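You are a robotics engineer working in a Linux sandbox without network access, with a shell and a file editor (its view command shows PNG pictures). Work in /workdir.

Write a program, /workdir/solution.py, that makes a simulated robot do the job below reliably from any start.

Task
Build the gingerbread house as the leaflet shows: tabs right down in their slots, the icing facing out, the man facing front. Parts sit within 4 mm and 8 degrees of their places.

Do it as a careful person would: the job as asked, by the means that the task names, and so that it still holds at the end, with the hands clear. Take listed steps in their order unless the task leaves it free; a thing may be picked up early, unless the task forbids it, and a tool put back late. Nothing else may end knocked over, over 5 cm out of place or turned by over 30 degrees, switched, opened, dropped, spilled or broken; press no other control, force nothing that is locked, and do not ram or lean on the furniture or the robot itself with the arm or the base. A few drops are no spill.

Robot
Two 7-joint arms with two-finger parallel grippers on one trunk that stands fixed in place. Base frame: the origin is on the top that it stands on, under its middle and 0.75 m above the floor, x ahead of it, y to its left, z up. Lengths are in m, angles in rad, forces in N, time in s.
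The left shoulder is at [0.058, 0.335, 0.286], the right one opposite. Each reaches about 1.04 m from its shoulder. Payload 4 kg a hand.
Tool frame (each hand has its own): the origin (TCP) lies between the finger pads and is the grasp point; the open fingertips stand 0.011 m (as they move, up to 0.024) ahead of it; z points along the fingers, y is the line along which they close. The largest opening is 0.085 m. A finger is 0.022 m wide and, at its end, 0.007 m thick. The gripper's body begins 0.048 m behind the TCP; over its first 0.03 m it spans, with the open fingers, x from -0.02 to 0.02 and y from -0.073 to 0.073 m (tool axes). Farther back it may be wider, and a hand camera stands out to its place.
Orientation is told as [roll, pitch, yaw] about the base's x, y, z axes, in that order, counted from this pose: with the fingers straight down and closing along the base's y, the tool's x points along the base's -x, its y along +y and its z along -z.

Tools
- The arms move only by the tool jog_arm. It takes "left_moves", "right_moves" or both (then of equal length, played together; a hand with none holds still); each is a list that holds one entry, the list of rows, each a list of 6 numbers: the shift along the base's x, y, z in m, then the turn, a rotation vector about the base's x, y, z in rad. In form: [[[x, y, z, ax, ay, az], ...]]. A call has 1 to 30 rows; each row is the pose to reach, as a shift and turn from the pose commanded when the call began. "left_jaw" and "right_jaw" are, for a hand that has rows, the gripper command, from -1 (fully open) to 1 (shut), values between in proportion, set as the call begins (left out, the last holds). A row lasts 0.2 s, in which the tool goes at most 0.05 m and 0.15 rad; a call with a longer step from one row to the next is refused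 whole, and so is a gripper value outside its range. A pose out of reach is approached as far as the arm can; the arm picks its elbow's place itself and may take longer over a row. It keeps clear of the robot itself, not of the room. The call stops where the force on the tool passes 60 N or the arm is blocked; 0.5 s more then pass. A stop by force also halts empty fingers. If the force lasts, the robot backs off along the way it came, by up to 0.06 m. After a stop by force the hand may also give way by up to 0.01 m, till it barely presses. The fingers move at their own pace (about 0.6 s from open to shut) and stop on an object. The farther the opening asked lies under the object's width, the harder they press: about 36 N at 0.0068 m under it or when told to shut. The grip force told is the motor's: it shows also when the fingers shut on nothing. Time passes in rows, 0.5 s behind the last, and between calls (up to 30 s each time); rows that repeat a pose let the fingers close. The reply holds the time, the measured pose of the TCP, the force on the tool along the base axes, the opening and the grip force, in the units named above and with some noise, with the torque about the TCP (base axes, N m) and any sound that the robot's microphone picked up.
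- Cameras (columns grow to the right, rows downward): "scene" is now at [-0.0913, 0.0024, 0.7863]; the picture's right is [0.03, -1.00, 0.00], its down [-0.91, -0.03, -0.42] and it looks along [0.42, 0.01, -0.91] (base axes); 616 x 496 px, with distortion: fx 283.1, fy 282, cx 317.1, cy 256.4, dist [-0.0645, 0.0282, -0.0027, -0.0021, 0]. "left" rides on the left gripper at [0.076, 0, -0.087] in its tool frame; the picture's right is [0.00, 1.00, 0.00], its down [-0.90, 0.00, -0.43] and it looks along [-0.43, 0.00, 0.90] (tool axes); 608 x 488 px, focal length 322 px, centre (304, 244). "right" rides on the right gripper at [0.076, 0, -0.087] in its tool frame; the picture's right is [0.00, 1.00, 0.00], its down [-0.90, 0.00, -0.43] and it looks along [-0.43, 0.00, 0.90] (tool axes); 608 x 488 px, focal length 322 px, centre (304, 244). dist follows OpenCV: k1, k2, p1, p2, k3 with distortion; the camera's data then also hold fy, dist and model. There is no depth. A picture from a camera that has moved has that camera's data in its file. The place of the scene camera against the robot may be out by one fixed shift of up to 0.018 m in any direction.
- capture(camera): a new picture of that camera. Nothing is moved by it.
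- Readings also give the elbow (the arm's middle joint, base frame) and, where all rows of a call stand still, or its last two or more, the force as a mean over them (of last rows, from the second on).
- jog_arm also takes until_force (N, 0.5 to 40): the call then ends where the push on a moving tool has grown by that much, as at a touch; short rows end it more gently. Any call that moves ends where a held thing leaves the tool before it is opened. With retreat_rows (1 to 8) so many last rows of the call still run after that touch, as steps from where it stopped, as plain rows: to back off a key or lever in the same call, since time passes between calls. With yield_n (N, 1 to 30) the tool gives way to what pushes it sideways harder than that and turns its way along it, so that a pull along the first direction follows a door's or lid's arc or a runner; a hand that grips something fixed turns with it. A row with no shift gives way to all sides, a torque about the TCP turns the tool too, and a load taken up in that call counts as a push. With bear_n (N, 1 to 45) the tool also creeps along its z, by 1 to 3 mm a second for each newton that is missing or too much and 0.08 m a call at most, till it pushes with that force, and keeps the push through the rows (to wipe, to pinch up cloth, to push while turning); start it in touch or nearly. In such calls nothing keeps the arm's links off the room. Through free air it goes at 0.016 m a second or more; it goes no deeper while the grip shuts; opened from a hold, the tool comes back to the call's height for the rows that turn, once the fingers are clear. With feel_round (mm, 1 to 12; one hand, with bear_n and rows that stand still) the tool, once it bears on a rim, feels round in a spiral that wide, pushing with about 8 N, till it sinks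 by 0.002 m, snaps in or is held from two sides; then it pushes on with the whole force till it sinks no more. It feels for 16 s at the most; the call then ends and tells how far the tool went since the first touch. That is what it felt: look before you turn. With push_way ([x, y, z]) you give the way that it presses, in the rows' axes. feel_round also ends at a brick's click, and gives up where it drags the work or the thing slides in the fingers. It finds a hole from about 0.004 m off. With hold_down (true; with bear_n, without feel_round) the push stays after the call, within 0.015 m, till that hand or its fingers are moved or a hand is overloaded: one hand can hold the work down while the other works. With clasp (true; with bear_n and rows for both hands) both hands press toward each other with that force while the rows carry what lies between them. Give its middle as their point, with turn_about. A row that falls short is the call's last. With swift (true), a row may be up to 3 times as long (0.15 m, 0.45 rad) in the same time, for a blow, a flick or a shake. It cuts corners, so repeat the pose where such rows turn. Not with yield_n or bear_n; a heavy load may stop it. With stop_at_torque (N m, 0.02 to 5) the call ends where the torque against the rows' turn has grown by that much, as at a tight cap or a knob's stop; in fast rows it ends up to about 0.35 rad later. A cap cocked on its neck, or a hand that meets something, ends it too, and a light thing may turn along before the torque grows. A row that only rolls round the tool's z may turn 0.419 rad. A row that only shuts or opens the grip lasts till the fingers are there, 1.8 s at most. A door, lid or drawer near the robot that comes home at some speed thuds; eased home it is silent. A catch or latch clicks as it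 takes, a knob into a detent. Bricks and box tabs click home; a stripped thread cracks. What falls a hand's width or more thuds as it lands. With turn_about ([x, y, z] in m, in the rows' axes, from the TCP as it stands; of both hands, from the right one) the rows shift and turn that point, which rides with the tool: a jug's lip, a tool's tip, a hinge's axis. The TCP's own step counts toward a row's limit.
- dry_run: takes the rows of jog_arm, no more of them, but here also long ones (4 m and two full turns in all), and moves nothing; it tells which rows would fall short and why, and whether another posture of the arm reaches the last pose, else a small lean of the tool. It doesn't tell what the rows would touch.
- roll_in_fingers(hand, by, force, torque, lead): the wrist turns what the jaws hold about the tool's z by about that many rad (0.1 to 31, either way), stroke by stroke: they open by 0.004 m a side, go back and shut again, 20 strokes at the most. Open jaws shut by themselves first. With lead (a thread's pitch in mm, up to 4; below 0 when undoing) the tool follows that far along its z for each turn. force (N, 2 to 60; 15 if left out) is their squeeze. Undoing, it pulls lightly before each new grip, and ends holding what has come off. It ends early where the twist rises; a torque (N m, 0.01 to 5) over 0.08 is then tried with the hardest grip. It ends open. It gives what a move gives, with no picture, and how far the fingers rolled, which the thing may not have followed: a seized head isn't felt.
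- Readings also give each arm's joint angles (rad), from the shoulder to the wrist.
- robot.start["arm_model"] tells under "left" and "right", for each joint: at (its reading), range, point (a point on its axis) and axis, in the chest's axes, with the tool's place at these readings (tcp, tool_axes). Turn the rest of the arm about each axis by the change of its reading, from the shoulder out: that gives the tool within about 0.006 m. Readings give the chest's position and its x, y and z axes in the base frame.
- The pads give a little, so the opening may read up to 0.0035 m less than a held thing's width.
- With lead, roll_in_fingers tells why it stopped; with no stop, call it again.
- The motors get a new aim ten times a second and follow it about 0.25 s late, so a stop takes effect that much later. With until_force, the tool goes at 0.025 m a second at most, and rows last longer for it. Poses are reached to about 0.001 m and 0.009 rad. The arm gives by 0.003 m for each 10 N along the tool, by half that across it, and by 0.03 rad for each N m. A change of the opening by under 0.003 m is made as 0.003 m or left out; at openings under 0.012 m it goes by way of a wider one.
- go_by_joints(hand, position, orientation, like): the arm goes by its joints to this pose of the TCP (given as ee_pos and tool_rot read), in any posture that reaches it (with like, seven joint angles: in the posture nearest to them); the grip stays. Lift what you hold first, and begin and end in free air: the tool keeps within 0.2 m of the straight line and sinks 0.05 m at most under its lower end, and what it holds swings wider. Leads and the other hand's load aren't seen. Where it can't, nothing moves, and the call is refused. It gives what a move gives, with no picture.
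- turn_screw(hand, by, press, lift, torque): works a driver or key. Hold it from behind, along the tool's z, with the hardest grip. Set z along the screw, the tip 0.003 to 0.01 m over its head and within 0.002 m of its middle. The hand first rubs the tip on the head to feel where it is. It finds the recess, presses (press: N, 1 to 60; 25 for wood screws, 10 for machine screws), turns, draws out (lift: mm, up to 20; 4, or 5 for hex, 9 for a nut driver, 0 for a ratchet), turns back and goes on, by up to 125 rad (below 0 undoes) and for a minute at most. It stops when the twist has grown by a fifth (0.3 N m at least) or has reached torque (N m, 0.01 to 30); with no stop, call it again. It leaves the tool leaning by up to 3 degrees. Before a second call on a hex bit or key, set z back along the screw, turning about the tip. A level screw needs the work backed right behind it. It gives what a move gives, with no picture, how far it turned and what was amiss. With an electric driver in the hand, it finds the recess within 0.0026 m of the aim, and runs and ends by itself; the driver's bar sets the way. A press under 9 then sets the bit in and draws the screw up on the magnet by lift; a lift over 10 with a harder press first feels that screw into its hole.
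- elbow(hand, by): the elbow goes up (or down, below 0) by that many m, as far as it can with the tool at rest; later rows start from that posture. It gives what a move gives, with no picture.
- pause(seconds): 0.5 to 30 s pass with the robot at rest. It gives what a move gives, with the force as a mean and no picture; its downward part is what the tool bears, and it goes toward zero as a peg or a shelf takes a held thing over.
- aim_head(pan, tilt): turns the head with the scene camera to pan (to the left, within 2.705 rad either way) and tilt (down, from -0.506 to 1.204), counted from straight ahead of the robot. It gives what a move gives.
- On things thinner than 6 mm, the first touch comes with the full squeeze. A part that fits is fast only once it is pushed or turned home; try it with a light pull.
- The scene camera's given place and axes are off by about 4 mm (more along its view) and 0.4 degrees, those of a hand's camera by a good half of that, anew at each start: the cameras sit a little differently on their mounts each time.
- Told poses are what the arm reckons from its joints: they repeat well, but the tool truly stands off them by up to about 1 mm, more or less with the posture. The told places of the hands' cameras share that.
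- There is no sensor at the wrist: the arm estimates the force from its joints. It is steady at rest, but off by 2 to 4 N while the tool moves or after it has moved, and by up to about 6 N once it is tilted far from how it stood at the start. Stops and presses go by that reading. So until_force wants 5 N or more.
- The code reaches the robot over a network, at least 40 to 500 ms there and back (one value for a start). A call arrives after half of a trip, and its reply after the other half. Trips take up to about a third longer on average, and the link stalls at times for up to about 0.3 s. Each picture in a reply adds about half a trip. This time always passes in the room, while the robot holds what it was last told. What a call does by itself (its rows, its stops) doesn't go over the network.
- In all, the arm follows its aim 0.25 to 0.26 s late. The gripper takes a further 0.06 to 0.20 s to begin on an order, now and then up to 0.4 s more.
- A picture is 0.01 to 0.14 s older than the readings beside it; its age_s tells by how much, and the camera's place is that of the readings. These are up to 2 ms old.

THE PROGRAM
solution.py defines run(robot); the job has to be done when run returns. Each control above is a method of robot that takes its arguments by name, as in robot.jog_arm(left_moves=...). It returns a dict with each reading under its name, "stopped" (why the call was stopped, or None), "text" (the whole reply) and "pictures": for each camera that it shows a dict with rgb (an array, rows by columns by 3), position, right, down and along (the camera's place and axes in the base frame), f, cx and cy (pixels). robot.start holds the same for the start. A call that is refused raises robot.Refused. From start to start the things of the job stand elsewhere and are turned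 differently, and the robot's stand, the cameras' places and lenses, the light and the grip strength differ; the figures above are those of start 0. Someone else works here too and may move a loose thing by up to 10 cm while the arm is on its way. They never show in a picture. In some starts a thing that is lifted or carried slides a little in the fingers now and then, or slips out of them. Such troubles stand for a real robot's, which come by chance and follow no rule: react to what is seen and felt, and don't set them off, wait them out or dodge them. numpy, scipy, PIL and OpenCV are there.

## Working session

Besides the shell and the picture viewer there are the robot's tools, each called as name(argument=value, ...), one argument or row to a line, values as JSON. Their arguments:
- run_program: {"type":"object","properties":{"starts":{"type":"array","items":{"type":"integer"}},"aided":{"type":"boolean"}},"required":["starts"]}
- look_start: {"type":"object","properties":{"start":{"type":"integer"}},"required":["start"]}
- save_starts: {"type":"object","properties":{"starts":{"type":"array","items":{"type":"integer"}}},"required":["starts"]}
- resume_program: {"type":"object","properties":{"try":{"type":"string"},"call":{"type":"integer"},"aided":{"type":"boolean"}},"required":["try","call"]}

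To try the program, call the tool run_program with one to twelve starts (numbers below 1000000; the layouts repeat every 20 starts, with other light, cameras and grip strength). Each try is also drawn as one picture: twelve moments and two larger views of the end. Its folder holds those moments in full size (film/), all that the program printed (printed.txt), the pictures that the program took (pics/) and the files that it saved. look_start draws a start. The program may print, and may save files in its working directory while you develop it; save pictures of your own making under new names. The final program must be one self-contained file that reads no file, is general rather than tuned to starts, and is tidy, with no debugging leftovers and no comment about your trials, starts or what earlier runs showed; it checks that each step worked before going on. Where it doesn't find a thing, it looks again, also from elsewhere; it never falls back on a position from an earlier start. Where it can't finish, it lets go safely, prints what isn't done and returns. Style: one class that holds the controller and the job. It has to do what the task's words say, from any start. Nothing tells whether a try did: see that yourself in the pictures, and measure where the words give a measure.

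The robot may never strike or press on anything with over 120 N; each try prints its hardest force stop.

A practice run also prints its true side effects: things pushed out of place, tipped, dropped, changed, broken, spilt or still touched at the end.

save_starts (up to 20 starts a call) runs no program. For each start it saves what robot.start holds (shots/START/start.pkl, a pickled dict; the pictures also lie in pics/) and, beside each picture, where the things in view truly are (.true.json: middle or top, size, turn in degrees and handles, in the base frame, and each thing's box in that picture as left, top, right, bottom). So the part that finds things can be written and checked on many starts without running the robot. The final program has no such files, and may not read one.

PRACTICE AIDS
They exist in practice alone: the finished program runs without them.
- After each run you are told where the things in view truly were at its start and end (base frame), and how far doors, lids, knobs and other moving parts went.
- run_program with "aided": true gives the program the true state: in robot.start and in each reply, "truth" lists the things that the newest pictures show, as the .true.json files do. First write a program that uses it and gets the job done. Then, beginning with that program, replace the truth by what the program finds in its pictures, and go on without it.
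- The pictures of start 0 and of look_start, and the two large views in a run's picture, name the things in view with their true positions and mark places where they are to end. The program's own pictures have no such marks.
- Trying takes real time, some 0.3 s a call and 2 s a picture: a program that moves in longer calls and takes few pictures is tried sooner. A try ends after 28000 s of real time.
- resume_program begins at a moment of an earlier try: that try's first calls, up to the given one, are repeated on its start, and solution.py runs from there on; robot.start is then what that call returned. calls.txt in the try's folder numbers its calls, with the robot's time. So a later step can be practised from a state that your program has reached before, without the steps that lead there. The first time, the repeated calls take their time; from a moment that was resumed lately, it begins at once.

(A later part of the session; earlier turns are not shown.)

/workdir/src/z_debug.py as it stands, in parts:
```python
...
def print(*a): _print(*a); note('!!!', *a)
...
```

run_program(
  starts=[200,201,202,203,204,205,206,207,208,209,210,211],
)

```text
start 200: the program ran to its end; ended at 655 s after 414 calls; force stops 0; side effects: gh man broken; picture: runs/027_start200/film.png
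truly, at the start (base frame, m): door gable middle [0.263, -0.143, 0.076], turned 45.0 degrees; window gable middle [0.173, -0.053, 0.076], turned 45.0 degrees; gingerbread wall middle [0.581, 0.204, 0.043], turned 45.0 degrees; gingerbread wall middle [0.507, 0.278, 0.043], turned 45.0 degrees; gingerbread fir middle [0.315, -0.251, 0.054], turned 45.0 degrees; gingerbread fir middle [0.704, 0.152, 0.054], turned 45.0 degrees; gingerbread man middle [0.376, -0.192, 0.05], turned 45.0 degrees; gingerbread roof middle [0.121, -0.197, 0.05], turned 135.0 degrees; gingerbread roof middle [0.646, 0.328, 0.05], turned -45.0 degrees; candy stick middle [0.713, 0.113, 0.02], turned 42.0 degrees; lollipop middle [0.643, 0.092, 0.049], turned 45.0 degrees; lollipop middle [0.76, 0.209, 0.049], turned 45.0 degrees; gingerbread leaflet middle [0.235, 0.241, 0.133], turned 45.0 degrees; gingerbread ground middle [0.407, 0.053, 0.019], turned 45.0 degrees; gingerbread work board middle [0.435, 0.032, 0.013], turned 45.0 degrees; spinner lid middle [0.503, 0.649, 0.156], turned to -0.0 degrees (shut 0.0, open 100.0)
truly, at the end (base frame, m): door gable middle [0.428, 0.032, 0.08], turned 45.0 degrees; window gable middle [0.356, 0.104, 0.08], turned -135.0 degrees; gingerbread wall middle [0.354, 0.032, 0.047], turned -45.0 degrees; gingerbread wall middle [0.429, 0.106, 0.047], turned 135.0 degrees; gingerbread fir middle [0.39, -0.06, 0.058], turned 45.0 degrees; gingerbread fir middle [0.52, 0.07, 0.058], turned 45.0 degrees; gingerbread man middle [0.438, -0.029, 0.054], turned 44.0 degrees; gingerbread roof middle [0.422, 0.098, 0.104], turned 135.0 degrees; gingerbread roof middle [0.362, 0.038, 0.104], turned -45.0 degrees; candy stick middle [0.39, 0.068, 0.14], turned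 -45.0 degrees; lollipop middle [0.458, 0.147, 0.052], turned 45.0 degrees; lollipop middle [0.312, 0.001, 0.052], turned 45.0 degrees; gingerbread ground middle [0.407, 0.053, 0.019], turned 45.0 degrees; gingerbread leaflet middle [0.235, 0.241, 0.133], turned 45.0 degrees; gingerbread work board middle [0.435, 0.032, 0.013], turned 45.0 degrees
truly, parts that move: spinner lid turns from 0 (shut) to 100 (open) degrees: -0 at the start, -0 to -0 on the way, -0 at the end; coffee mill crank turns from 0 (shut) to 360 (open) degrees: -0 at the start, -0 to -0 on the way, -0 at the end; spinner basket turns from 0 (shut) to 360 (open) degrees: -0 at the start, -0 to -0 on the way, -0 at the end
candy stick: it has slipped out of the fingers
The house is built.

start 201: the program ran to its end; ended at 557 s after 338 calls; force stops 0; side effects: none; picture: runs/027_start201/film.png
truly, at the start (base frame, m): door gable middle [0.263, -0.143, 0.076], turned 45.0 degrees; window gable middle [0.173, -0.053, 0.076], turned 45.0 degrees; gingerbread wall middle [0.581, 0.204, 0.043], turned 45.0 degrees; gingerbread wall middle [0.507, 0.278, 0.043], turned 45.0 degrees; gingerbread fir middle [0.315, -0.251, 0.054], turned 45.0 degrees; gingerbread fir middle [0.704, 0.152, 0.054], turned 45.0 degrees; gingerbread man middle [0.376, -0.192, 0.05], turned 45.0 degrees; gingerbread roof middle [0.121, -0.197, 0.05], turned 135.0 degrees; gingerbread roof middle [0.646, 0.328, 0.05], turned -45.0 degrees; candy stick middle [0.714, 0.1, 0.02], turned -124.0 degrees; lollipop middle [0.643, 0.092, 0.049], turned 45.0 degrees; lollipop middle [0.76, 0.209, 0.049], turned 45.0 degrees; gingerbread leaflet middle [0.23, 0.237, 0.133], turned 45.0 degrees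; gingerbread ground middle [0.407, 0.053, 0.019], turned 45.0 degrees; gingerbread work board middle [0.435, 0.032, 0.013], turned 45.0 degrees; spinner lid middle [0.503, 0.649, 0.156], turned to -0.0 degrees (shut 0.0, open 100.0)
truly, at the end (base frame, m): door gable middle [0.428, 0.032, 0.08], turned 45.0 degrees; window gable middle [0.355, 0.103, 0.08], turned -135.0 degrees; gingerbread wall middle [0.354, 0.031, 0.047], turned -45.0 degrees; gingerbread wall middle [0.429, 0.106, 0.047], turned 135.0 degrees; gingerbread fir middle [0.39, -0.06, 0.058], turned 45.0 degrees; gingerbread fir middle [0.52, 0.07, 0.058], turned 44.0 degrees; gingerbread man middle [0.437, -0.029, 0.054], turned 44.0 degrees; gingerbread roof middle [0.422, 0.098, 0.104], turned 135.0 degrees; gingerbread roof middle [0.362, 0.037, 0.104], turned -45.0 degrees; candy stick middle [0.39, 0.067, 0.14], turned 135.0 degrees; lollipop middle [0.458, 0.147, 0.052], turned 45.0 degrees; lollipop middle [0.312, 0.001, 0.052], turned 45.0 degrees; gingerbread ground middle [0.407, 0.053, 0.019], turned 45.0 degrees; gingerbread leaflet middle [0.23, 0.237, 0.133], turned 45.0 degrees; gingerbread work board middle [0.435, 0.032, 0.013], turned 45.0 degrees
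truly, parts that move: spinner lid turns from 0 (shut) to 100 (open) degrees: -0 at the start, -0 to -0 on the way, -0 at the end; coffee mill crank turns from 0 (shut) to 360 (open) degrees: -0 at the start, -0 to -0 on the way, -0 at the end; spinner basket turns from 0 (shut) to 360 (open) degrees: -0 at the start, -0 to -0 on the way, -0 at the end
The house is built.

start 202: the program ran to its end; ended at 708 s after 436 calls; force stops 0; side effects: none; picture: runs/027_start202/film.png
truly, at the start (base frame, m): door gable middle [0.263, -0.143, 0.076], turned 45.0 degrees; window gable middle [0.173, -0.053, 0.076], turned 45.0 degrees; gingerbread wall middle [0.581, 0.204, 0.043], turned 45.0 degrees; gingerbread wall middle [0.507, 0.278, 0.043], turned 45.0 degrees; gingerbread fir middle [0.315, -0.251, 0.054], turned 45.0 degrees; gingerbread fir middle [0.704, 0.152, 0.054], turned 45.0 degrees; gingerbread man middle [0.376, -0.192, 0.05], turned 45.0 degrees; gingerbread roof middle [0.121, -0.197, 0.05], turned 135.0 degrees; gingerbread roof middle [0.646, 0.328, 0.05], turned -45.0 degrees; candy stick middle [0.214, -0.079, 0.02], turned -145.0 degrees; lollipop middle [0.643, 0.092, 0.049], turned 45.0 degrees; lollipop middle [0.76, 0.209, 0.049], turned 45.0 degrees; gingerbread leaflet middle [0.224, 0.232, 0.133], turned 46.0 degrees; gingerbread ground middle [0.407, 0.053, 0.019], turned 45.0 degrees; gingerbread work board middle [0.435, 0.032, 0.013], turned 45.0 degrees
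truly, at the end (base frame, m): door gable middle [0.427, 0.032, 0.08], turned 45.0 degrees; window gable middle [0.356, 0.104, 0.08], turned -135.0 degrees; gingerbread wall middle [0.354, 0.031, 0.047], turned -45.0 degrees; gingerbread wall middle [0.428, 0.106, 0.047], turned 136.0 degrees; gingerbread fir middle [0.391, -0.061, 0.058], turned 45.0 degrees; gingerbread fir middle [0.519, 0.071, 0.058], turned 45.0 degrees; gingerbread man middle [0.438, -0.028, 0.054], turned 44.0 degrees; gingerbread roof middle [0.422, 0.097, 0.104], turned 135.0 degrees; gingerbread roof middle [0.362, 0.038, 0.104], turned -45.0 degrees; candy stick middle [0.391, 0.068, 0.14], turned -45.0 degrees; lollipop middle [0.458, 0.147, 0.052], turned 44.0 degrees; lollipop middle [0.313, 0.002, 0.052], turned 45.0 degrees; gingerbread ground middle [0.407, 0.053, 0.019], turned 45.0 degrees; gingerbread leaflet middle [0.224, 0.232, 0.133], turned 46.0 degrees; gingerbread work board middle [0.435, 0.032, 0.013], turned 45.0 degrees
truly, parts that move: coffee mill crank turns from 0 (shut) to 360 (open) degrees: -0 at the start, -0 to -0 on the way, -0 at the end; spinner lid turns from 0 (shut) to 100 (open) degrees: -0 at the start, -0 to -0 on the way, -0 at the end; spinner basket turns from 0 (shut) to 360 (open) degrees: -0 at the start, -0 to -0 on the way, -0 at the end
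The house is built.

start 203: the program ran to its end; ended at 721 s after 399 calls; force stops 0; side effects: none; picture: runs/027_start203/film.png
truly, at the start (base frame, m): door gable middle [0.263, -0.143, 0.076], turned 45.0 degrees; window gable middle [0.173, -0.053, 0.076], turned 45.0 degrees; gingerbread wall middle [0.581, 0.204, 0.043], turned 45.0 degrees; gingerbread wall middle [0.507, 0.278, 0.043], turned 45.0 degrees; gingerbread fir middle [0.315, -0.251, 0.054], turned 45.0 degrees; gingerbread fir middle [0.704, 0.152, 0.054], turned 45.0 degrees; gingerbread man middle [0.376, -0.192, 0.05], turned 45.0 degrees; gingerbread roof middle [0.121, -0.197, 0.05], turned 135.0 degrees; gingerbread roof middle [0.646, 0.328, 0.05], turned -45.0 degrees; candy stick middle [0.445, -0.102, 0.02], turned 44.0 degrees; lollipop middle [0.643, 0.092, 0.049], turned 45.0 degrees; lollipop middle [0.76, 0.209, 0.049], turned 45.0 degrees; gingerbread leaflet middle [0.23, 0.237, 0.133], turned 45.0 degrees; gingerbread ground middle [0.407, 0.053, 0.019], turned 45.0 degrees; gingerbread work board middle [0.435, 0.032, 0.013], turned 45.0 degrees; spinner lid middle [0.503, 0.649, 0.156], turned to -0.0 degrees (shut 0.0, open 100.0)
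truly, at the end (base frame, m): door gable middle [0.428, 0.032, 0.08], turned 45.0 degrees; window gable middle [0.355, 0.104, 0.08], turned -135.0 degrees; gingerbread wall middle [0.354, 0.031, 0.047], turned -45.0 degrees; gingerbread wall middle [0.428, 0.106, 0.047], turned 135.0 degrees; gingerbread fir middle [0.39, -0.06, 0.058], turned 45.0 degrees; gingerbread fir middle [0.52, 0.07, 0.058], turned 45.0 degrees; gingerbread man middle [0.438, -0.029, 0.054], turned 45.0 degrees; gingerbread roof middle [0.421, 0.098, 0.104], turned 135.0 degrees; gingerbread roof middle [0.362, 0.037, 0.104], turned -45.0 degrees; candy stick middle [0.391, 0.068, 0.14], turned 135.0 degrees; lollipop middle [0.458, 0.147, 0.052], turned 45.0 degrees; lollipop middle [0.313, 0.002, 0.052], turned 45.0 degrees; gingerbread ground middle [0.407, 0.053, 0.019], turned 45.0 degrees; gingerbread leaflet middle [0.23, 0.237, 0.133], turned 45.0 degrees; gingerbread work board middle [0.435, 0.032, 0.013], turned 45.0 degrees
truly, parts that move: spinner lid turns from 0 (shut) to 100 (open) degrees: -0 at the start, -0 to -0 on the way, -0 at the end; coffee mill crank turns from 0 (shut) to 360 (open) degrees: -0 at the start, -0 to -0 on the way, -0 at the end; spinner basket turns from 0 (shut) to 360 (open) degrees: -0 at the start, -0 to -0 on the way, -0 at the end
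The house is built.

start 204: the program ran to its end; ended at 674 s after 357 calls; force stops 0; side effects: none; picture: runs/027_start204/film.png
truly, at the start (base frame, m): door gable middle [0.263, -0.143, 0.076], turned 45.0 degrees; window gable middle [0.173, -0.053, 0.076], turned 45.0 degrees; gingerbread wall middle [0.581, 0.204, 0.043], turned 45.0 degrees; gingerbread wall middle [0.507, 0.278, 0.043], turned 45.0 degrees; gingerbread fir middle [0.315, -0.251, 0.054], turned 45.0 degrees; gingerbread fir middle [0.704, 0.152, 0.054], turned 45.0 degrees; gingerbread man middle [0.376, -0.192, 0.05], turned 45.0 degrees; gingerbread roof middle [0.121, -0.197, 0.05], turned 135.0 degrees; gingerbread roof middle [0.646, 0.328, 0.05], turned -45.0 degrees; candy stick middle [0.566, -0.055, 0.02], turned 30.0 degrees; lollipop middle [0.643, 0.092, 0.049], turned 45.0 degrees; lollipop middle [0.76, 0.209, 0.049], turned 45.0 degrees; gingerbread ground middle [0.407, 0.053, 0.019], turned 45.0 degrees; gingerbread work board middle [0.435, 0.032, 0.013], turned 45.0 degrees; gingerbread leaflet middle [0.23, 0.237, 0.133], turned 45.0 degrees
truly, at the end (base frame, m): door gable middle [0.427, 0.032, 0.08], turned 45.0 degrees; window gable middle [0.355, 0.104, 0.08], turned -135.0 degrees; gingerbread wall middle [0.354, 0.032, 0.047], turned -45.0 degrees; gingerbread wall middle [0.429, 0.106, 0.047], turned 135.0 degrees; gingerbread fir middle [0.389, -0.06, 0.058], turned 45.0 degrees; gingerbread fir middle [0.52, 0.07, 0.058], turned 45.0 degrees; gingerbread man middle [0.438, -0.028, 0.054], turned 45.0 degrees; gingerbread roof middle [0.421, 0.099, 0.104], turned 135.0 degrees; gingerbread roof middle [0.361, 0.038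, 0.104], turned -45.0 degrees; candy stick middle [0.392, 0.069, 0.14], turned -45.0 degrees; lollipop middle [0.458, 0.147, 0.052], turned 45.0 degrees; lollipop middle [0.313, 0.002, 0.052], turned 45.0 degrees; gingerbread ground middle [0.407, 0.053, 0.019], turned 45.0 degrees; gingerbread leaflet middle [0.23, 0.237, 0.133], turned 45.0 degrees; gingerbread work board middle [0.435, 0.032, 0.013], turned 45.0 degrees
truly, parts that move: coffee mill crank turns from 0 (shut) to 360 (open) degrees: -0 at the start, -0 to -0 on the way, -0 at the end; spinner lid turns from 0 (shut) to 100 (open) degrees: -0 at the start, -0 to -0 on the way, -0 at the end; spinner basket turns from 0 (shut) to 360 (open) degrees: -0 at the start, -0 to -0 on the way, -0 at the end
candy stick: it has slipped out of the fingers
The house is built.

start 205: the program ran to its end; ended at 805 s after 427 calls; force stops 0; side effects: none; picture: runs/027_start205/film.png
truly, at the start (base frame, m): door gable middle [0.263, -0.143, 0.076], turned 45.0 degrees; window gable middle [0.173, -0.053, 0.076], turned 45.0 degrees; gingerbread wall middle [0.581, 0.204, 0.043], turned 45.0 degrees; gingerbread wall middle [0.507, 0.278, 0.043], turned 45.0 degrees; gingerbread fir middle [0.315, -0.251, 0.054], turned 45.0 degrees; gingerbread fir middle [0.704, 0.152, 0.054], turned 45.0 degrees; gingerbread man middle [0.376, -0.192, 0.05], turned 45.0 degrees; gingerbread roof middle [0.121, -0.197, 0.05], turned 135.0 degrees; gingerbread roof middle [0.646, 0.328, 0.05], turned -45.0 degrees; candy stick middle [0.498, -0.051, 0.02], turned -134.0 degrees; lollipop middle [0.643, 0.092, 0.049], turned 45.0 degrees; lollipop middle [0.76, 0.209, 0.049], turned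 45.0 degrees; gingerbread leaflet middle [0.23, 0.237, 0.133], turned 45.0 degrees; gingerbread ground middle [0.407, 0.053, 0.019], turned 45.0 degrees; gingerbread work board middle [0.435, 0.032, 0.013], turned 45.0 degrees
truly, at the end (base frame, m): door gable middle [0.428, 0.032, 0.08], turned 45.0 degrees; window gable middle [0.355, 0.104, 0.08], turned -135.0 degrees; gingerbread wall middle [0.354, 0.031, 0.047], turned -45.0 degrees; gingerbread wall middle [0.429, 0.106, 0.047], turned 135.0 degrees; gingerbread fir middle [0.39, -0.06, 0.058], turned 45.0 degrees; gingerbread fir middle [0.519, 0.07, 0.058], turned 45.0 degrees; gingerbread man middle [0.437, -0.029, 0.054], turned 43.0 degrees; gingerbread roof middle [0.422, 0.098, 0.104], turned 135.0 degrees; gingerbread roof middle [0.362, 0.037, 0.104], turned -45.0 degrees; candy stick middle [0.392, 0.069, 0.14], turned -45.0 degrees; lollipop middle [0.457, 0.147, 0.052], turned 45.0 degrees; lollipop middle [0.312, 0.001, 0.052], turned 45.0 degrees; gingerbread ground middle [0.407, 0.053, 0.019], turned 45.0 degrees; gingerbread leaflet middle [0.23, 0.237, 0.133], turned 45.0 degrees; gingerbread work board middle [0.435, 0.032, 0.013], turned 45.0 degrees
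truly, parts that move: coffee mill crank turns from 0 (shut) to 360 (open) degrees: -0 at the start, -0 to -0 on the way, -0 at the end; spinner lid turns from 0 (shut) to 100 (open) degrees: -0 at the start, -0 to -0 on the way, -0 at the end; spinner basket turns from 0 (shut) to 360 (open) degrees: -0 at the start, -0 to -0 on the way, -0 at the end
The house is built.

start 206: the program ran to its end; ended at 564 s after 349 calls; force stops 0; side effects: none; picture: runs/027_start206/film.png
truly, at the start (base frame, m): door gable middle [0.263, -0.143, 0.076], turned 45.0 degrees; window gable middle [0.173, -0.053, 0.076], turned 45.0 degrees; gingerbread wall middle [0.581, 0.204, 0.043], turned 45.0 degrees; gingerbread wall middle [0.507, 0.278, 0.043], turned 45.0 degrees; gingerbread fir middle [0.315, -0.251, 0.054], turned 45.0 degrees; gingerbread fir middle [0.704, 0.152, 0.054], turned 45.0 degrees; gingerbread man middle [0.376, -0.192, 0.05], turned 45.0 degrees; gingerbread roof middle [0.121, -0.197, 0.05], turned 135.0 degrees; gingerbread roof middle [0.646, 0.328, 0.05], turned -45.0 degrees; candy stick middle [0.542, -0.097, 0.02], turned 52.0 degrees; lollipop middle [0.643, 0.092, 0.049], turned 45.0 degrees; lollipop middle [0.76, 0.209, 0.049], turned 45.0 degrees; gingerbread leaflet middle [0.23, 0.237, 0.133], turned 45.0 degrees; gingerbread ground middle [0.407, 0.053, 0.019], turned 45.0 degrees; gingerbread work board middle [0.435, 0.032, 0.013], turned 45.0 degrees
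truly, at the end (base frame, m): door gable middle [0.427, 0.032, 0.08], turned 45.0 degrees; window gable middle [0.356, 0.104, 0.08], turned -135.0 degrees; gingerbread wall middle [0.354, 0.031, 0.047], turned -45.0 degrees; gingerbread wall middle [0.429, 0.106, 0.047], turned 135.0 degrees; gingerbread fir middle [0.39, -0.06, 0.058], turned 45.0 degrees; gingerbread fir middle [0.52, 0.07, 0.058], turned 45.0 degrees; gingerbread man middle [0.437, -0.029, 0.054], turned 45.0 degrees; gingerbread roof middle [0.421, 0.099, 0.104], turned 135.0 degrees; gingerbread roof middle [0.362, 0.038, 0.104], turned -45.0 degrees; candy stick middle [0.391, 0.069, 0.14], turned 135.0 degrees; lollipop middle [0.458, 0.147, 0.052], turned 45.0 degrees; lollipop middle [0.313, 0.002, 0.052], turned 45.0 degrees; gingerbread ground middle [0.407, 0.053, 0.019], turned 45.0 degrees; gingerbread leaflet middle [0.23, 0.237, 0.133], turned 45.0 degrees; gingerbread work board middle [0.435, 0.032, 0.013], turned 45.0 degrees
truly, parts that move: coffee mill crank turns from 0 (shut) to 360 (open) degrees: -0 at the start, -0 to -0 on the way, -0 at the end; spinner lid turns from 0 (shut) to 100 (open) degrees: -0 at the start, -0 to -0 on the way, -0 at the end; spinner basket turns from 0 (shut) to 360 (open) degrees: -0 at the start, -0 to -0 on the way, -0 at the end
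The house is built.

start 207: the program ran to its end; ended at 710 s after 439 calls; force stops 0; side effects: none; picture: runs/027_start207/film.png
truly, at the start (base frame, m): door gable middle [0.298, -0.107, 0.076], turned 45.0 degrees; window gable middle [0.209, -0.018, 0.076], turned 45.0 degrees; gingerbread wall middle [0.616, 0.239, 0.043], turned 45.0 degrees; gingerbread wall middle [0.542, 0.314, 0.043], turned 45.0 degrees; gingerbread fir middle [0.35, -0.216, 0.054], turned 45.0 degrees; gingerbread fir middle [0.739, 0.187, 0.054], turned 45.0 degrees; gingerbread man middle [0.411, -0.157, 0.05], turned 45.0 degrees; gingerbread roof middle [0.157, -0.162, 0.05], turned 135.0 degrees; gingerbread roof middle [0.681, 0.363, 0.05], turned -45.0 degrees; candy stick middle [0.604, -0.02, 0.02], turned -150.0 degrees; lollipop middle [0.679, 0.127, 0.049], turned 45.0 degrees; lollipop middle [0.796, 0.244, 0.049], turned 45.0 degrees; gingerbread leaflet middle [0.265, 0.272, 0.133], turned 45.0 degrees; gingerbread ground middle [0.442, 0.088, 0.019], turned 45.0 degrees; gingerbread work board middle [0.47, 0.067, 0.013], turned 45.0 degrees
truly, at the end (base frame, m): door gable middle [0.463, 0.067, 0.08], turned 45.0 degrees; window gable middle [0.391, 0.139, 0.08], turned -135.0 degrees; gingerbread wall middle [0.389, 0.067, 0.047], turned -45.0 degrees; gingerbread wall middle [0.464, 0.141, 0.047], turned 135.0 degrees; gingerbread fir middle [0.425, -0.025, 0.058], turned 45.0 degrees; gingerbread fir middle [0.556, 0.105, 0.058], turned 45.0 degrees; gingerbread man middle [0.473, 0.006, 0.054], turned 45.0 degrees; gingerbread roof middle [0.457, 0.133, 0.104], turned 135.0 degrees; gingerbread roof middle [0.397,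 0.073, 0.104], turned -45.0 degrees; candy stick middle [0.427, 0.103, 0.14], turned 135.0 degrees; lollipop middle [0.494, 0.182, 0.052], turned 45.0 degrees; lollipop middle [0.348, 0.037, 0.052], turned 45.0 degrees; gingerbread ground middle [0.442, 0.088, 0.019], turned 45.0 degrees; gingerbread leaflet middle [0.265, 0.272, 0.133], turned 45.0 degrees; gingerbread work board middle [0.47, 0.067, 0.013], turned 45.0 degrees
truly, parts that move: coffee mill crank turns from 0 (shut) to 360 (open) degrees: -0 at the start, -0 to -0 on the way, -0 at the end; spinner lid turns from 0 (shut) to 100 (open) degrees: -0 at the start, -0 to -0 on the way, -0 at the end; spinner basket turns from 0 (shut) to 360 (open) degrees: -0 at the start, -0 to -0 on the way, -0 at the end
The house is built.

start 208: the program ran to its end; ended at 693 s after 407 calls; force stops 0; side effects: none; picture: runs/027_start208/film.png
truly, at the start (base frame, m): door gable middle [0.263, -0.143, 0.076], turned 45.0 degrees; window gable middle [0.173, -0.053, 0.076], turned 45.0 degrees; gingerbread wall middle [0.581, 0.204, 0.043], turned 45.0 degrees; gingerbread wall middle [0.507, 0.278, 0.043], turned 45.0 degrees; gingerbread fir middle [0.315, -0.251, 0.054], turned 45.0 degrees; gingerbread fir middle [0.704, 0.152, 0.054], turned 45.0 degrees; gingerbread man middle [0.376, -0.192, 0.05], turned 45.0 degrees; gingerbread roof middle [0.121, -0.197, 0.05], turned 135.0 degrees; gingerbread roof middle [0.646, 0.328, 0.05], turned -45.0 degrees; candy stick middle [0.524, -0.057, 0.02], turned 45.0 degrees; lollipop middle [0.643, 0.092, 0.049], turned 45.0 degrees; lollipop middle [0.76, 0.209, 0.049], turned 45.0 degrees; gingerbread ground middle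 [0.407, 0.053, 0.019], turned 45.0 degrees; gingerbread leaflet middle [0.23, 0.237, 0.133], turned 45.0 degrees; gingerbread work board middle [0.435, 0.032, 0.013], turned 45.0 degrees
truly, at the end (base frame, m): door gable middle [0.428, 0.032, 0.08], turned 45.0 degrees; window gable middle [0.356, 0.103, 0.08], turned -135.0 degrees; gingerbread wall middle [0.354, 0.031, 0.047], turned -45.0 degrees; gingerbread wall middle [0.428, 0.106, 0.047], turned 135.0 degrees; gingerbread fir middle [0.389, -0.06, 0.058], turned 45.0 degrees; gingerbread fir middle [0.519, 0.07, 0.058], turned 45.0 degrees; gingerbread man middle [0.437, -0.029, 0.054], turned 44.0 degrees; gingerbread roof middle [0.421, 0.098, 0.104], turned 135.0 degrees; gingerbread roof middle [0.361, 0.038, 0.104], turned -45.0 degrees; candy stick middle [0.391, 0.068, 0.14], turned 135.0 degrees; lollipop middle [0.458, 0.147, 0.052], turned 45.0 degrees; lollipop middle [0.312, 0.001, 0.052], turned 45.0 degrees; gingerbread ground middle [0.407, 0.053, 0.019], turned 45.0 degrees; gingerbread leaflet middle [0.23, 0.237, 0.133], turned 45.0 degrees; gingerbread work board middle [0.435, 0.032, 0.013], turned 45.0 degrees
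truly, parts that move: coffee mill crank turns from 0 (shut) to 360 (open) degrees: -0 at the start, -0 to -0 on the way, -0 at the end; spinner lid turns from 0 (shut) to 100 (open) degrees: -0 at the start, -0 to -0 on the way, -0 at the end; spinner basket turns from 0 (shut) to 360 (open) degrees: -0 at the start, -0 to -0 on the way, -0 at the end
candy stick: it has slipped out of the fingers
The house is built.

start 209: the program ran to its end; ended at 585 s after 337 calls; force stops 0; side effects: none; picture: runs/027_start209/film.png
truly, at the start (base frame, m): door gable middle [0.263, -0.143, 0.076], turned 45.0 degrees; window gable middle [0.173, -0.053, 0.076], turned 45.0 degrees; gingerbread wall middle [0.581, 0.204, 0.043], turned 45.0 degrees; gingerbread wall middle [0.507, 0.278, 0.043], turned 45.0 degrees; gingerbread fir middle [0.315, -0.251, 0.054], turned 45.0 degrees; gingerbread fir middle [0.704, 0.152, 0.054], turned 45.0 degrees; gingerbread man middle [0.376, -0.192, 0.05], turned 45.0 degrees; gingerbread roof middle [0.121, -0.197, 0.05], turned 135.0 degrees; gingerbread roof middle [0.646, 0.328, 0.05], turned -45.0 degrees; candy stick middle [0.622, 0.02, 0.02], turned -130.0 degrees; lollipop middle [0.643, 0.092, 0.049], turned 45.0 degrees; lollipop middle [0.76, 0.209, 0.049], turned 45.0 degrees; gingerbread leaflet middle [0.23, 0.237, 0.133], turned 45.0 degrees; gingerbread ground middle [0.407, 0.053, 0.019], turned 45.0 degrees; gingerbread work board middle [0.435, 0.032, 0.013], turned 45.0 degrees
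truly, at the end (base frame, m): door gable middle [0.428, 0.032, 0.08], turned 45.0 degrees; window gable middle [0.356, 0.104, 0.08], turned -135.0 degrees; gingerbread wall middle [0.354, 0.031, 0.047], turned -45.0 degrees; gingerbread wall middle [0.428, 0.106, 0.047], turned 135.0 degrees; gingerbread fir middle [0.39, -0.06, 0.058], turned 45.0 degrees; gingerbread fir middle [0.519, 0.07, 0.058], turned 45.0 degrees; gingerbread man middle [0.438, -0.028, 0.054], turned 45.0 degrees; gingerbread roof middle [0.421, 0.098, 0.104], turned 135.0 degrees; gingerbread roof middle [0.362, 0.037, 0.104], turned -45.0 degrees; candy stick middle [0.391, 0.069, 0.14], turned 135.0 degrees; lollipop middle [0.458, 0.147, 0.052], turned 45.0 degrees; lollipop middle [0.313, 0.001, 0.052], turned 45.0 degrees; gingerbread ground middle [0.407, 0.053, 0.019], turned 45.0 degrees; gingerbread leaflet middle [0.23, 0.237, 0.133], turned 45.0 degrees; gingerbread work board middle [0.435, 0.032, 0.013], turned 45.0 degrees
truly, parts that move: coffee mill crank turns from 0 (shut) to 360 (open) degrees: -0 at the start, -0 to -0 on the way, -0 at the end; spinner lid turns from 0 (shut) to 100 (open) degrees: -0 at the start, -0 to -0 on the way, -0 at the end; spinner basket turns from 0 (shut) to 360 (open) degrees: -0 at the start, -0 to -0 on the way, -0 at the end
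candy stick: 2.7 mm and 0 degrees out of place
The house is built.

start 210: the program ran to its end; ended at 914 s after 593 calls; force stops 0; side effects: none; picture: runs/027_start210/film.png
truly, at the start (base frame, m): door gable middle [0.263, -0.143, 0.076], turned 45.0 degrees; window gable middle [0.173, -0.053, 0.076], turned 45.0 degrees; gingerbread wall middle [0.581, 0.204, 0.043], turned 45.0 degrees; gingerbread wall middle [0.507, 0.278, 0.043], turned 45.0 degrees; gingerbread fir middle [0.315, -0.251, 0.054], turned 45.0 degrees; gingerbread fir middle [0.704, 0.152, 0.054], turned 45.0 degrees; gingerbread man middle [0.376, -0.192, 0.05], turned 45.0 degrees; gingerbread roof middle [0.121, -0.197, 0.05], turned 135.0 degrees; gingerbread roof middle [0.646, 0.328, 0.05], turned -45.0 degrees; candy stick middle [0.524, -0.057, 0.02], turned 45.0 degrees; lollipop middle [0.643, 0.092, 0.049], turned 45.0 degrees; lollipop middle [0.76, 0.209, 0.049], turned 45.0 degrees; gingerbread leaflet middle [0.227, 0.239, 0.133], turned 46.0 degrees; gingerbread ground middle [0.407, 0.053, 0.019], turned 45.0 degrees; gingerbread work board middle [0.435, 0.032, 0.013], turned 45.0 degrees
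truly, at the end (base frame, m): door gable middle [0.428, 0.032, 0.08], turned 45.0 degrees; window gable middle [0.356, 0.104, 0.08], turned -135.0 degrees; gingerbread wall middle [0.354, 0.031, 0.047], turned -45.0 degrees; gingerbread wall middle [0.429, 0.106, 0.047], turned 135.0 degrees; gingerbread fir middle [0.39, -0.06, 0.058], turned 45.0 degrees; gingerbread fir middle [0.52, 0.07, 0.058], turned 45.0 degrees; gingerbread man middle [0.438, -0.029, 0.054], turned 45.0 degrees; gingerbread roof middle [0.421, 0.099, 0.104], turned 135.0 degrees; gingerbread roof middle [0.362, 0.038, 0.104], turned -45.0 degrees; candy stick middle [0.391, 0.068, 0.14], turned -45.0 degrees; lollipop middle [0.458, 0.147, 0.052], turned 45.0 degrees; lollipop middle [0.313, 0.002, 0.052], turned 45.0 degrees; gingerbread ground middle [0.407, 0.053, 0.019], turned 45.0 degrees; gingerbread leaflet middle [0.227, 0.239, 0.133], turned 46.0 degrees; gingerbread work board middle [0.435, 0.032, 0.013], turned 45.0 degrees
truly, parts that move: coffee mill crank turns from 0 (shut) to 360 (open) degrees: -0 at the start, -0 to -0 on the way, -0 at the end; spinner lid turns from 0 (shut) to 100 (open) degrees: -0 at the start, -0 to -0 on the way, -0 at the end; spinner basket turns from 0 (shut) to 360 (open) degrees: -0 at the start, -0 to -0 on the way, -0 at the end
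The house is built.

start 211: the program ran to its end; ended at 1152 s after 424 calls; force stops 0; side effects: gh ridge on the floor; picture: runs/027_start211/film.png
truly, at the start (base frame, m): door gable middle [0.263, -0.143, 0.076], turned 45.0 degrees; window gable middle [0.173, -0.053, 0.076], turned 45.0 degrees; gingerbread wall middle [0.581, 0.204, 0.043], turned 45.0 degrees; gingerbread wall middle [0.507, 0.278, 0.043], turned 45.0 degrees; gingerbread fir middle [0.315, -0.251, 0.054], turned 45.0 degrees; gingerbread fir middle [0.704, 0.152, 0.054], turned 45.0 degrees; gingerbread man middle [0.376, -0.192, 0.05], turned 45.0 degrees; gingerbread roof middle [0.121, -0.197, 0.05], turned 135.0 degrees; gingerbread roof middle [0.646, 0.328, 0.05], turned -45.0 degrees; candy stick middle [0.602, -0.018, 0.02], turned 36.0 degrees; lollipop middle [0.643, 0.092, 0.049], turned 45.0 degrees; lollipop middle [0.76, 0.209, 0.049], turned 45.0 degrees; gingerbread ground middle [0.407, 0.053, 0.019], turned 45.0 degrees; gingerbread leaflet middle [0.216, 0.221, 0.133], turned 45.0 degrees; gingerbread work board middle [0.435, 0.032, 0.013], turned 45.0 degrees
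truly, at the end (base frame, m): door gable middle [0.427, 0.031, 0.08], turned 45.0 degrees; window gable middle [0.355, 0.104, 0.08], turned -135.0 degrees; gingerbread wall middle [0.354, 0.031, 0.047], turned -45.0 degrees; gingerbread wall middle [0.429, 0.106, 0.047], turned 135.0 degrees; gingerbread fir middle [0.315, -0.251, 0.054], turned 45.0 degrees; gingerbread fir middle [0.704, 0.152, 0.054], turned 45.0 degrees; gingerbread man middle [0.376, -0.192, 0.05], turned 45.0 degrees; gingerbread roof middle [0.421, 0.098, 0.104], turned 135.0 degrees; gingerbread roof middle [0.361, 0.038, 0.104], turned -45.0 degrees; candy stick middle [0.619, -0.336, -0.742], turned 86.0 degrees; lollipop middle [0.643, 0.092, 0.049], turned 45.0 degrees; gingerbread ground middle [0.407, 0.053, 0.019], turned 45.0 degrees; gingerbread leaflet middle [0.216, 0.221, 0.133], turned 45.0 degrees; gingerbread work board middle [0.435, 0.032, 0.013], turned 45.0 degrees
truly, parts that move: coffee mill crank turns from 0 (shut) to 360 (open) degrees: -0 at the start, -0 to -0 on the way, -0 at the end; spinner lid turns from 0 (shut) to 100 (open) degrees: -0 at the start, -0 to -0 on the way, -0 at the end; spinner basket turns from 0 (shut) to 360 (open) degrees: -0 at the start, -0 to -0 on the way, -0 at the end
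candy stick: it has slipped out of the fingers
candy stick: it is nowhere to be seen
candy stick: it is nowhere to be seen
candy stick: it is nowhere to be seen
candy stick: it is nowhere to be seen
candy stick: it is nowhere to be seen
candy stick: it is nowhere to be seen
candy stick: it is nowhere to be seen
candy stick: it is nowhere to be seen
Not done: candy stick, lollipop, lollipop, man, fir, fir
```

```bash
cd /workdir; ls runs/027_start211 runs/027_start211/film; head -c 1200 runs/027_start211/calls.txt; echo; ls runs/027_start211/pics | wc -l; grep -c "" runs/027_start2*/calls.txt; grep -h "stick" runs/02[0-3]*/printed.txt runs/01[5-9]*/printed.txt | sort | uniq -c
```

```text
runs/027_start211:
calls.txt
film
film.png
pics
printed.txt
solution.py

runs/027_start211/film:
00_0s.png
01_36s.png
02_87s.png
03_114s.png
04_165s.png
05_233s.png
06_338s.png
07_514s.png
08_728s.png
09_876s.png
10_1035s.png
11_1152s.png
1 1.1 s jog_arm
2 2.6 s aim_head
3 3.0 s capture
4 11.5 s go_by_joints
5 11.9 s capture
6 19.2 s go_by_joints
7 21.2 s jog_arm
8 21.6 s capture
9 24.6 s jog_arm
10 24.9 s capture
11 27.7 s jog_arm
12 28.1 s capture
13 31.3 s jog_arm
14 31.7 s capture
15 32.2 s capture
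16 36.1 s jog_arm
17 36.5 s capture
18 37.0 s capture
19 40.8 s jog_arm
20 41.1 s capture
21 41.6 s capture
22 58.1 s jog_arm
23 65.2 s jog_arm
24 65.5 s capture
25 70.0 s jog_arm
26 71.4 s jog_arm
27 73.0 s jog_arm
28 80.7 s jog_arm
29 81.0 s capture
30 81.5 s capture
31 84.5 s jog_arm
32 84.9 s capture
33 85.4 s capture
34 87.3 s jog_arm
35 89.4 s jog_arm
36 89.8 s capture
37 90.3 s capture
38 94.9 s jog_arm
39 101.3 s jog_arm
40 101.6 s capture
41 106.1 s jog_arm
42 107.8 s jog_arm
43 109.2 s jog_arm
44 113.7 s jog_arm
45 113.9 s capture
46 114.4 s capture
47 117.0 s jog_arm
48 117.4 s capture
49 117.9 s capture
50 120.9 s jog_arm
51 122.7 s jog_arm
52 123.0 s capture
53 123.6 s capture
54 128.1 s jog_arm
55 134.9 s jog_arm
56 135.3 s capture
57 139.9 s jog_arm
58 141.3 s jog_arm
59 142.8 s jog_arm
60 147.6 s jog_arm
61 148.0 s capture
62 148.5 s capture
63 154.0 s jog_arm
64 154.4 s capture
65 154.9 s capture
66 1
400
runs/027_start200/calls.txt:414
runs/027_start201/calls.txt:338
runs/027_start202/calls.txt:436
runs/027_start203/calls.txt:399
runs/027_start204/calls.txt:357
runs/027_start205/calls.txt:427
runs/027_start206/calls.txt:349
runs/027_start207/calls.txt:439
runs/027_start208/calls.txt:407
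runs/027_start209/calls.txt:337
runs/027_start210/calls.txt:593
runs/027_start211/calls.txt:424
      2 Not done: roof, roof, candy stick, lollipop, lollipop, man, fir, fir
      1 Not done: wall, wall, roof, roof, candy stick, lollipop, lollipop, man, fir, fir
      1 Not done: window gable, door gable, wall, wall, roof, roof, candy stick, lollipop, lollipop, man, fir, fir
      5 Not done: window gable, door gable, wall, wall, roof, roof, candy stick, lollipop, man, fir, fir
      1 Not done: window gable, door gable, wall, wall, roof, roof, candy stick, man, fir, fir
      1 candy stick: 5.5 mm and 0 degrees out of place
      1 candy stick: 7.5 mm and 0 degrees out of place
      5 candy stick: a move through free air did not arrive
      1 candy stick: it does not go into its place
      1 candy stick: it does not stay where it was seen
      1 candy stick: it has slipped out of the fingers
      2 candy stick: it is not in the hand
```

View /workdir/runs/027_start211/film.png

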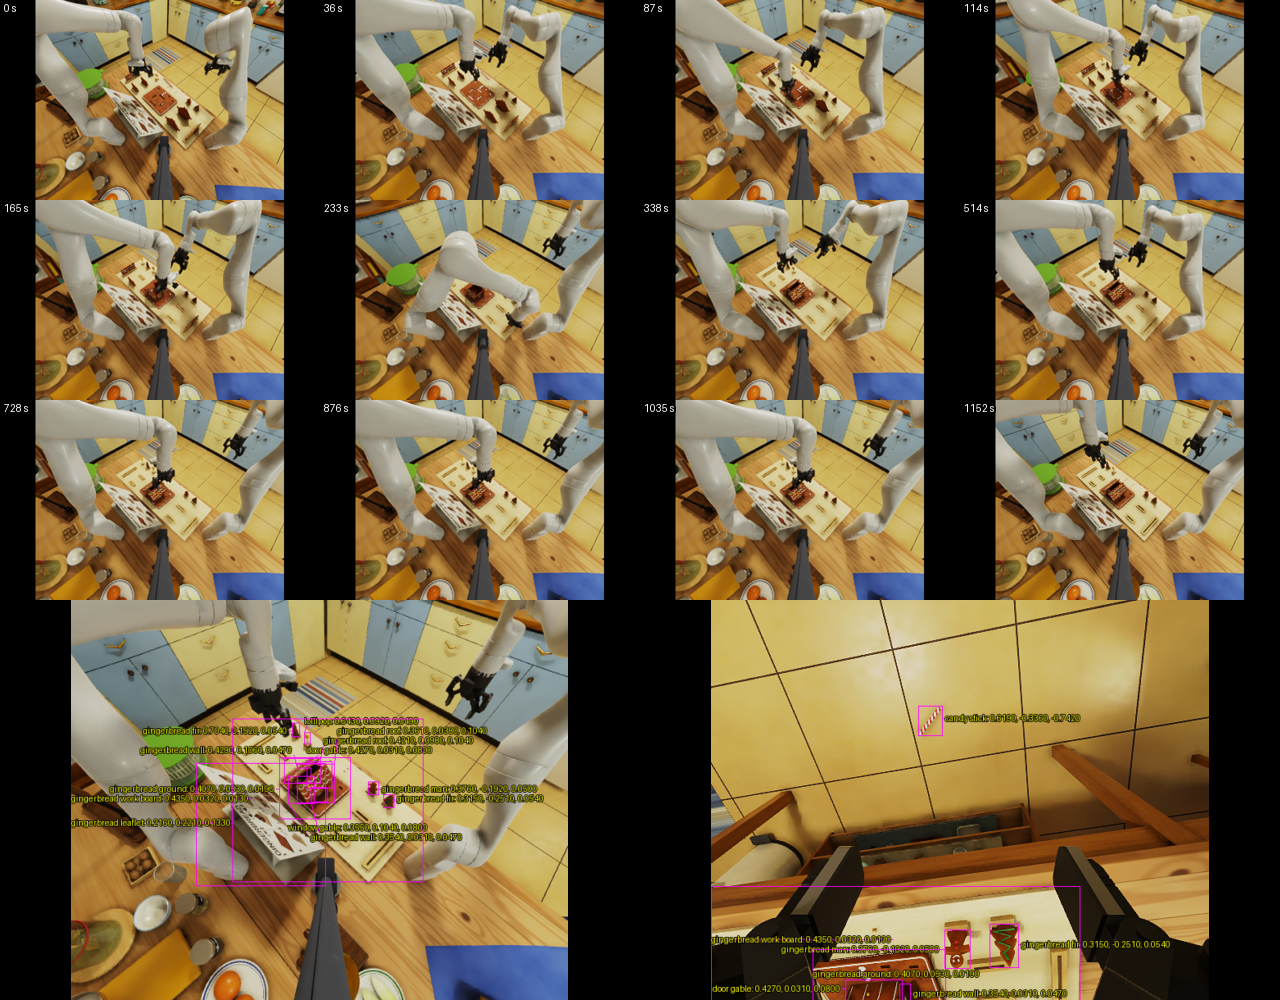

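```bash
cd /workdir; ls runs/027_start211/pics | grep png | sed -n '55,85p' | tr '\n' ' '; echo; sed -n '135,175p' runs/027_start211/calls.txt | tr '\n' ';'; echo; cat runs/027_start211/pics/$(ls runs/027_start211/pics | grep json | sed -n 70p) | head -c 900
```

```text
155_right.png 159_left.png 165_left.png 166_right.png 168_left.png 169_right.png 171_left.png 172_right.png 177_left.png 178_right.png 181_left.png 189_left.png 191_left.png 193_left.png 196_left.png 197_right.png 199_left.png 200_right.png 202_left.png 203_right.png 211_left.png 213_left.png 216_left.png 218_left.png 219_right.png 221_left.png 222_right.png 224_left.png 225_right.png 229_left.png 231_left.png 
135 284.4 s capture;136 285.0 s capture;137 290.5 s jog_arm;138 290.8 s capture;139 291.3 s capture;140 294.0 s jog_arm;141 294.3 s capture;142 294.8 s capture;143 296.3 s jog_arm;144 298.3 s jog_arm;145 302.2 s jog_arm;146 302.6 s capture;147 303.1 s capture;148 307.1 s jog_arm;149 313.5 s jog_arm;150 313.9 s capture;151 318.6 s jog_arm;152 320.1 s jog_arm;153 321.7 s jog_arm;154 322.9 s jog_arm;155 324.1 s jog_arm;156 328.0 s jog_arm;157 328.4 s capture;158 331.3 s jog_arm;159 331.7 s capture;160 334.5 s jog_arm;161 334.9 s capture;162 338.3 s jog_arm;163 338.7 s capture;164 339.2 s capture;165 343.0 s jog_arm;166 343.4 s capture;167 343.9 s capture;168 347.7 s jog_arm;169 348.0 s capture;170 348.5 s capture;171 374.4 s jog_arm;172 378.3 s jog_arm;173 382.4 s jog_arm;174 385.1 s jog_arm;175 386.9 s jog_arm;
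{"position": [0.6184, -0.2161, 0.2764], "right": [-0.9846, -0.1188, 0.128], "down": [0.061, 0.4531, 0.8894], "along": [-0.1637, 0.8835, -0.4389], "f": 321.8, "cx": 304.0, "cy": 244.0, "age_s": 0.04}
```

```bash
cd /workdir; for r in runs/023_start*; do echo -n "$r: "; grep -h "^GRIP candy" $r/detail.txt | tr '\n' ' '; echo; done; for r in runs/024_start*; do echo -n "$r: "; grep -h -E "^GRIP candy|!!!.*candy" $r/detail.txt | cut -c1-70| tr '\n' ' '; echo; done; diff dev/b_job_023.py src/b_job.py | grep -v "^[<>] *$" | head -120
```

```text
runs/023_start166: GRIP candy stick left 16.1/6.0 
runs/023_start167: GRIP candy stick left 15.9/6.1 
runs/023_start168: GRIP candy stick left 16.1/5.9 
runs/023_start169: GRIP candy stick left 16.1/6.8 
runs/023_start170: GRIP candy stick left 16.0/5.8 
runs/023_start171: GRIP candy stick left 15.6/5.3 
runs/023_start172: GRIP candy stick left 15.5/6.8 
runs/023_start173: GRIP candy stick left 15.9/5.9 
runs/023_start174: GRIP candy stick left 16.0/6.3 
runs/023_start175: GRIP candy stick left 16.0/6.8 
runs/023_start176: GRIP candy stick left 16.1/3.9 
runs/023_start177: GRIP candy stick left 15.6/6.0 
runs/024_start178: !!! Not done: window gable, door gable, wall, wall, roof, roof, candy  
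runs/024_start179: GRIP candy stick left 16.0/11.2 
runs/024_start180: !!! Not done: window gable, door gable, wall, wall, roof, roof, candy  
runs/024_start181: GRIP candy stick left 15.6/5.6 !!! FORCED DROP candy stick 11 12 !!! candy stick: it has slipped out of the fingers GRIP candy stick left 16.1/5.1 
runs/024_start182: GRIP candy stick left 16.0/5.9 
runs/024_start183: GRIP candy stick left 16.6/6.9 !!! candy stick: it has slipped out of the fingers GRIP candy stick left 15.8/6.0 !!! candy stick: it has slipped out of the fingers GRIP candy stick left 15.5/6.6 
runs/024_start184: GRIP candy stick left 16.0/4.8 
runs/024_start185: GRIP candy stick left 16.0/7.3 
runs/024_start186: GRIP candy stick left 15.9/3.9 
runs/024_start187: GRIP candy stick left 15.9/6.1 
runs/024_start188: GRIP candy stick left 15.8/5.7 !!! FORCED DROP candy stick 1 15 !!! candy stick: it has slipped out of the fingers GRIP candy stick left 15.8/9.8 
runs/024_start189: GRIP candy stick left 16.0/6.9 
9a10
> ELBOW_IN, ELBOW_OUT = [0.3, 0.5, 0, 1.2, 0, 1.4, -0.7], [-0.5, 0.6, -0.3, 1.2, 0.2, 1.4, -0.8]
110c111
< GABLE_EDGES = [edge_hold(0, -2.5, 59.2, 90), edge_hold(0, 125.5, 26, 90, shared=False)]
---
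> GABLE_EDGES = [edge_hold(0, -4.5, 59.2, 90), edge_hold(0, 125.5, 26, 90, shared=False)]
144c145
<         self.ground, self.site, self.stop = None, None, ""
---
>         self.ground, self.site, self.told = None, None, ""
172,173c173,174
<             self.stop = reply["stopped"] or ""
<             arrived = not self.stop and "out of reach" not in reply["text"]
---
>             self.told = f"{reply['stopped']} {reply['text']}"
>             arrived = not reply["stopped"] and "out of reach" not in self.told
199c200
<             if part and (self.squeeze[hand] < 0.3 or f"({hand} hand): the held thing left" in self.stop):
---
>             if part and (self.squeeze[hand] < 0.3 or f"({hand} hand): the held thing left" in self.told):
202a204,206
>         if "meet the other arm" in self.told and not self.held["right"]:
>             if self.move({"right": self.across("right", self.parking("right"))}):
>                 self.swing("right", self.parking("right"), ELBOW_OUT)
214c218
<         self.move({hand: self.way(hand, near, pace=0.02) + route(hand, near, target, pace=0.005)}, until_force=6)
---
>         self.move({hand: self.way(hand, near, pace=0.02) + route(hand, near, target, pace=0.0025)}, until_force=6)
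348c352
<         self.swing("right", self.parking("right"), [0.3, 0.5, 0, 1.2, 0, 1.4, -0.7])
---
>         self.swing("right", self.parking("right"), ELBOW_IN)
456a461,462
>         shifts, rolls = (span(0.036, 0.012), span(30, 15)) if stick else ((0,), (0,))
>         flips = (0, 180) if stick or part.name in TWO_FACED and part.pose[2, 2] < 0.8 else (0,)
458,459c464
<         for side, lean, shift, roll, flip in product(
<                 (0, 180), leans, *((span(0.036, 0.012), span(30, 15), (0, 180)) if stick else [(0,)] * 3)):
---
>         for side, lean, shift, roll, flip in product((0, 180), leans, shifts, rolls, flips):
466c471,472
<             options.append(Record(cost=cost, grip=grip, start=start, end=end))
---
>             if (start @ grip)[2, 2] < -0.6:
>                 options.append(Record(cost=cost, grip=grip, start=start, end=end))
476c482
<         return best if best.gaps[0] > -2 * MM and best.cost < 60 else None
---
>         return best if best and best.gaps[0] > -2 * MM and best.cost < 60 else None
580c586
<         """Lays the part that a hand holds by its edges in the freest spot that the right hand reaches."""
---
>         """Lays the part that a hand holds by its edges in a free spot where it can be lifted well."""
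581a588,594
>         def cost(place):
>             tool, part.pose = place @ inverse(part.seat), place
>             plan = self.plan_by_edges(part)
>             gap = self.clearance(raised(tool, 0.015), FULL_OPENING, part)
>             return strain(hand, tool) + crowding(gap) + (plan.cost if plan else 40)
585,587c598
<         tools = poses[np.argsort(-self.room(part, poses))[:60]] @ inverse(part.seat)
<         target = min(tools, key=lambda tool: strain(hand, tool)
<                      + crowding(self.clearance(raised(tool, 0.015), FULL_OPENING, part)))
---
>         target = min(poses[np.argsort(-self.room(part, poses))[:60]], key=cost) @ inverse(part.seat)
617c628
<             plan = self.plan(part) if stick or part.pose[2, 2] > 0.5 else None
---
>             plan = self.plan(part)
648c659
<         for enough in hold.firm * np.geomspace(1, 0.35, 14):
---
>         for attempt, enough in enumerate(hold.firm * np.geomspace(1, 0.35, 14)):
652c663,664
<             width -= 0.3 * MM * (hold.edgewise and self.squeeze[hand] < 0.5)
---
>             if self.squeeze[hand] < 0.5:
>                 width -= 0.3 * MM if hold.edgewise else 0.02 * MM * (attempt > 3)
756a769,774
>     def is_home(self, part, goal):
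>         """Whether a held part is right down. Held by its edges it is harder to measure, but a miss leaves it high."""
>         shift, turn = self.misfit(part, goal)
>         low = part.hold.edgewise and part.pose[2, 3] < goal[2, 3]
>         return shift < (5 if low else 2.5) * MM and turn < 3
777c795,800
<         left = self.across("left", target @ inverse(part.seat))
---
>         tool = target @ inverse(part.seat)
>         if np.linalg.norm((tool - self.aim["left"])[:2, 3]) < 0.025:
>             left = self.way("left", tool, pace=0.01)
>         else:
>             self.park("right")
>             left = self.across("left", tool)
824,827c847,848
<                 if self.measure_held(self.faces_front(goal)) is not None:
<                     shift, turn = self.misfit(part, final)
<                     if shift < 2.5 * MM and turn < 3:
<                         return self.let_go(part)
---
>                 if self.measure_held(self.faces_front(goal)) is not None and self.is_home(part, final):
>                     return self.let_go(part)
928,929c949,951
<             target = part.origin @ inverse(part.seat)
<             self.set_out("left", raised(target, 0.03))
---
>             target = (part.end if part.origin is None else part.origin) @ inverse(part.seat)
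>             self.park("right")
>             self.move({"left": self.across("left", raised(target, 0.03))})
```

```bash
cd /workdir; ls runs/027_start211/pics | grep png | sed -n '44,58p' | tr '\n' ' '; python3 - <<'E'
from PIL import Image
import glob
fs=sorted(glob.glob('runs/027_start211/pics/*.png'))
print(len(fs))
sel=[f for f in fs if 128<=int(f.split('/')[-1][:3])<=160]
print([f.split('/')[-1] for f in sel])
E
```

```text
122_right.png 127_left.png 128_right.png 132_left.png 142_left.png 143_right.png 146_left.png 147_right.png 149_left.png 150_right.png 154_left.png 155_right.png 159_left.png 165_left.png 166_right.png 200
['128_right.png', '132_left.png', '142_left.png', '143_right.png', '146_left.png', '147_right.png', '149_left.png', '150_right.png', '154_left.png', '155_right.png', '159_left.png']
```

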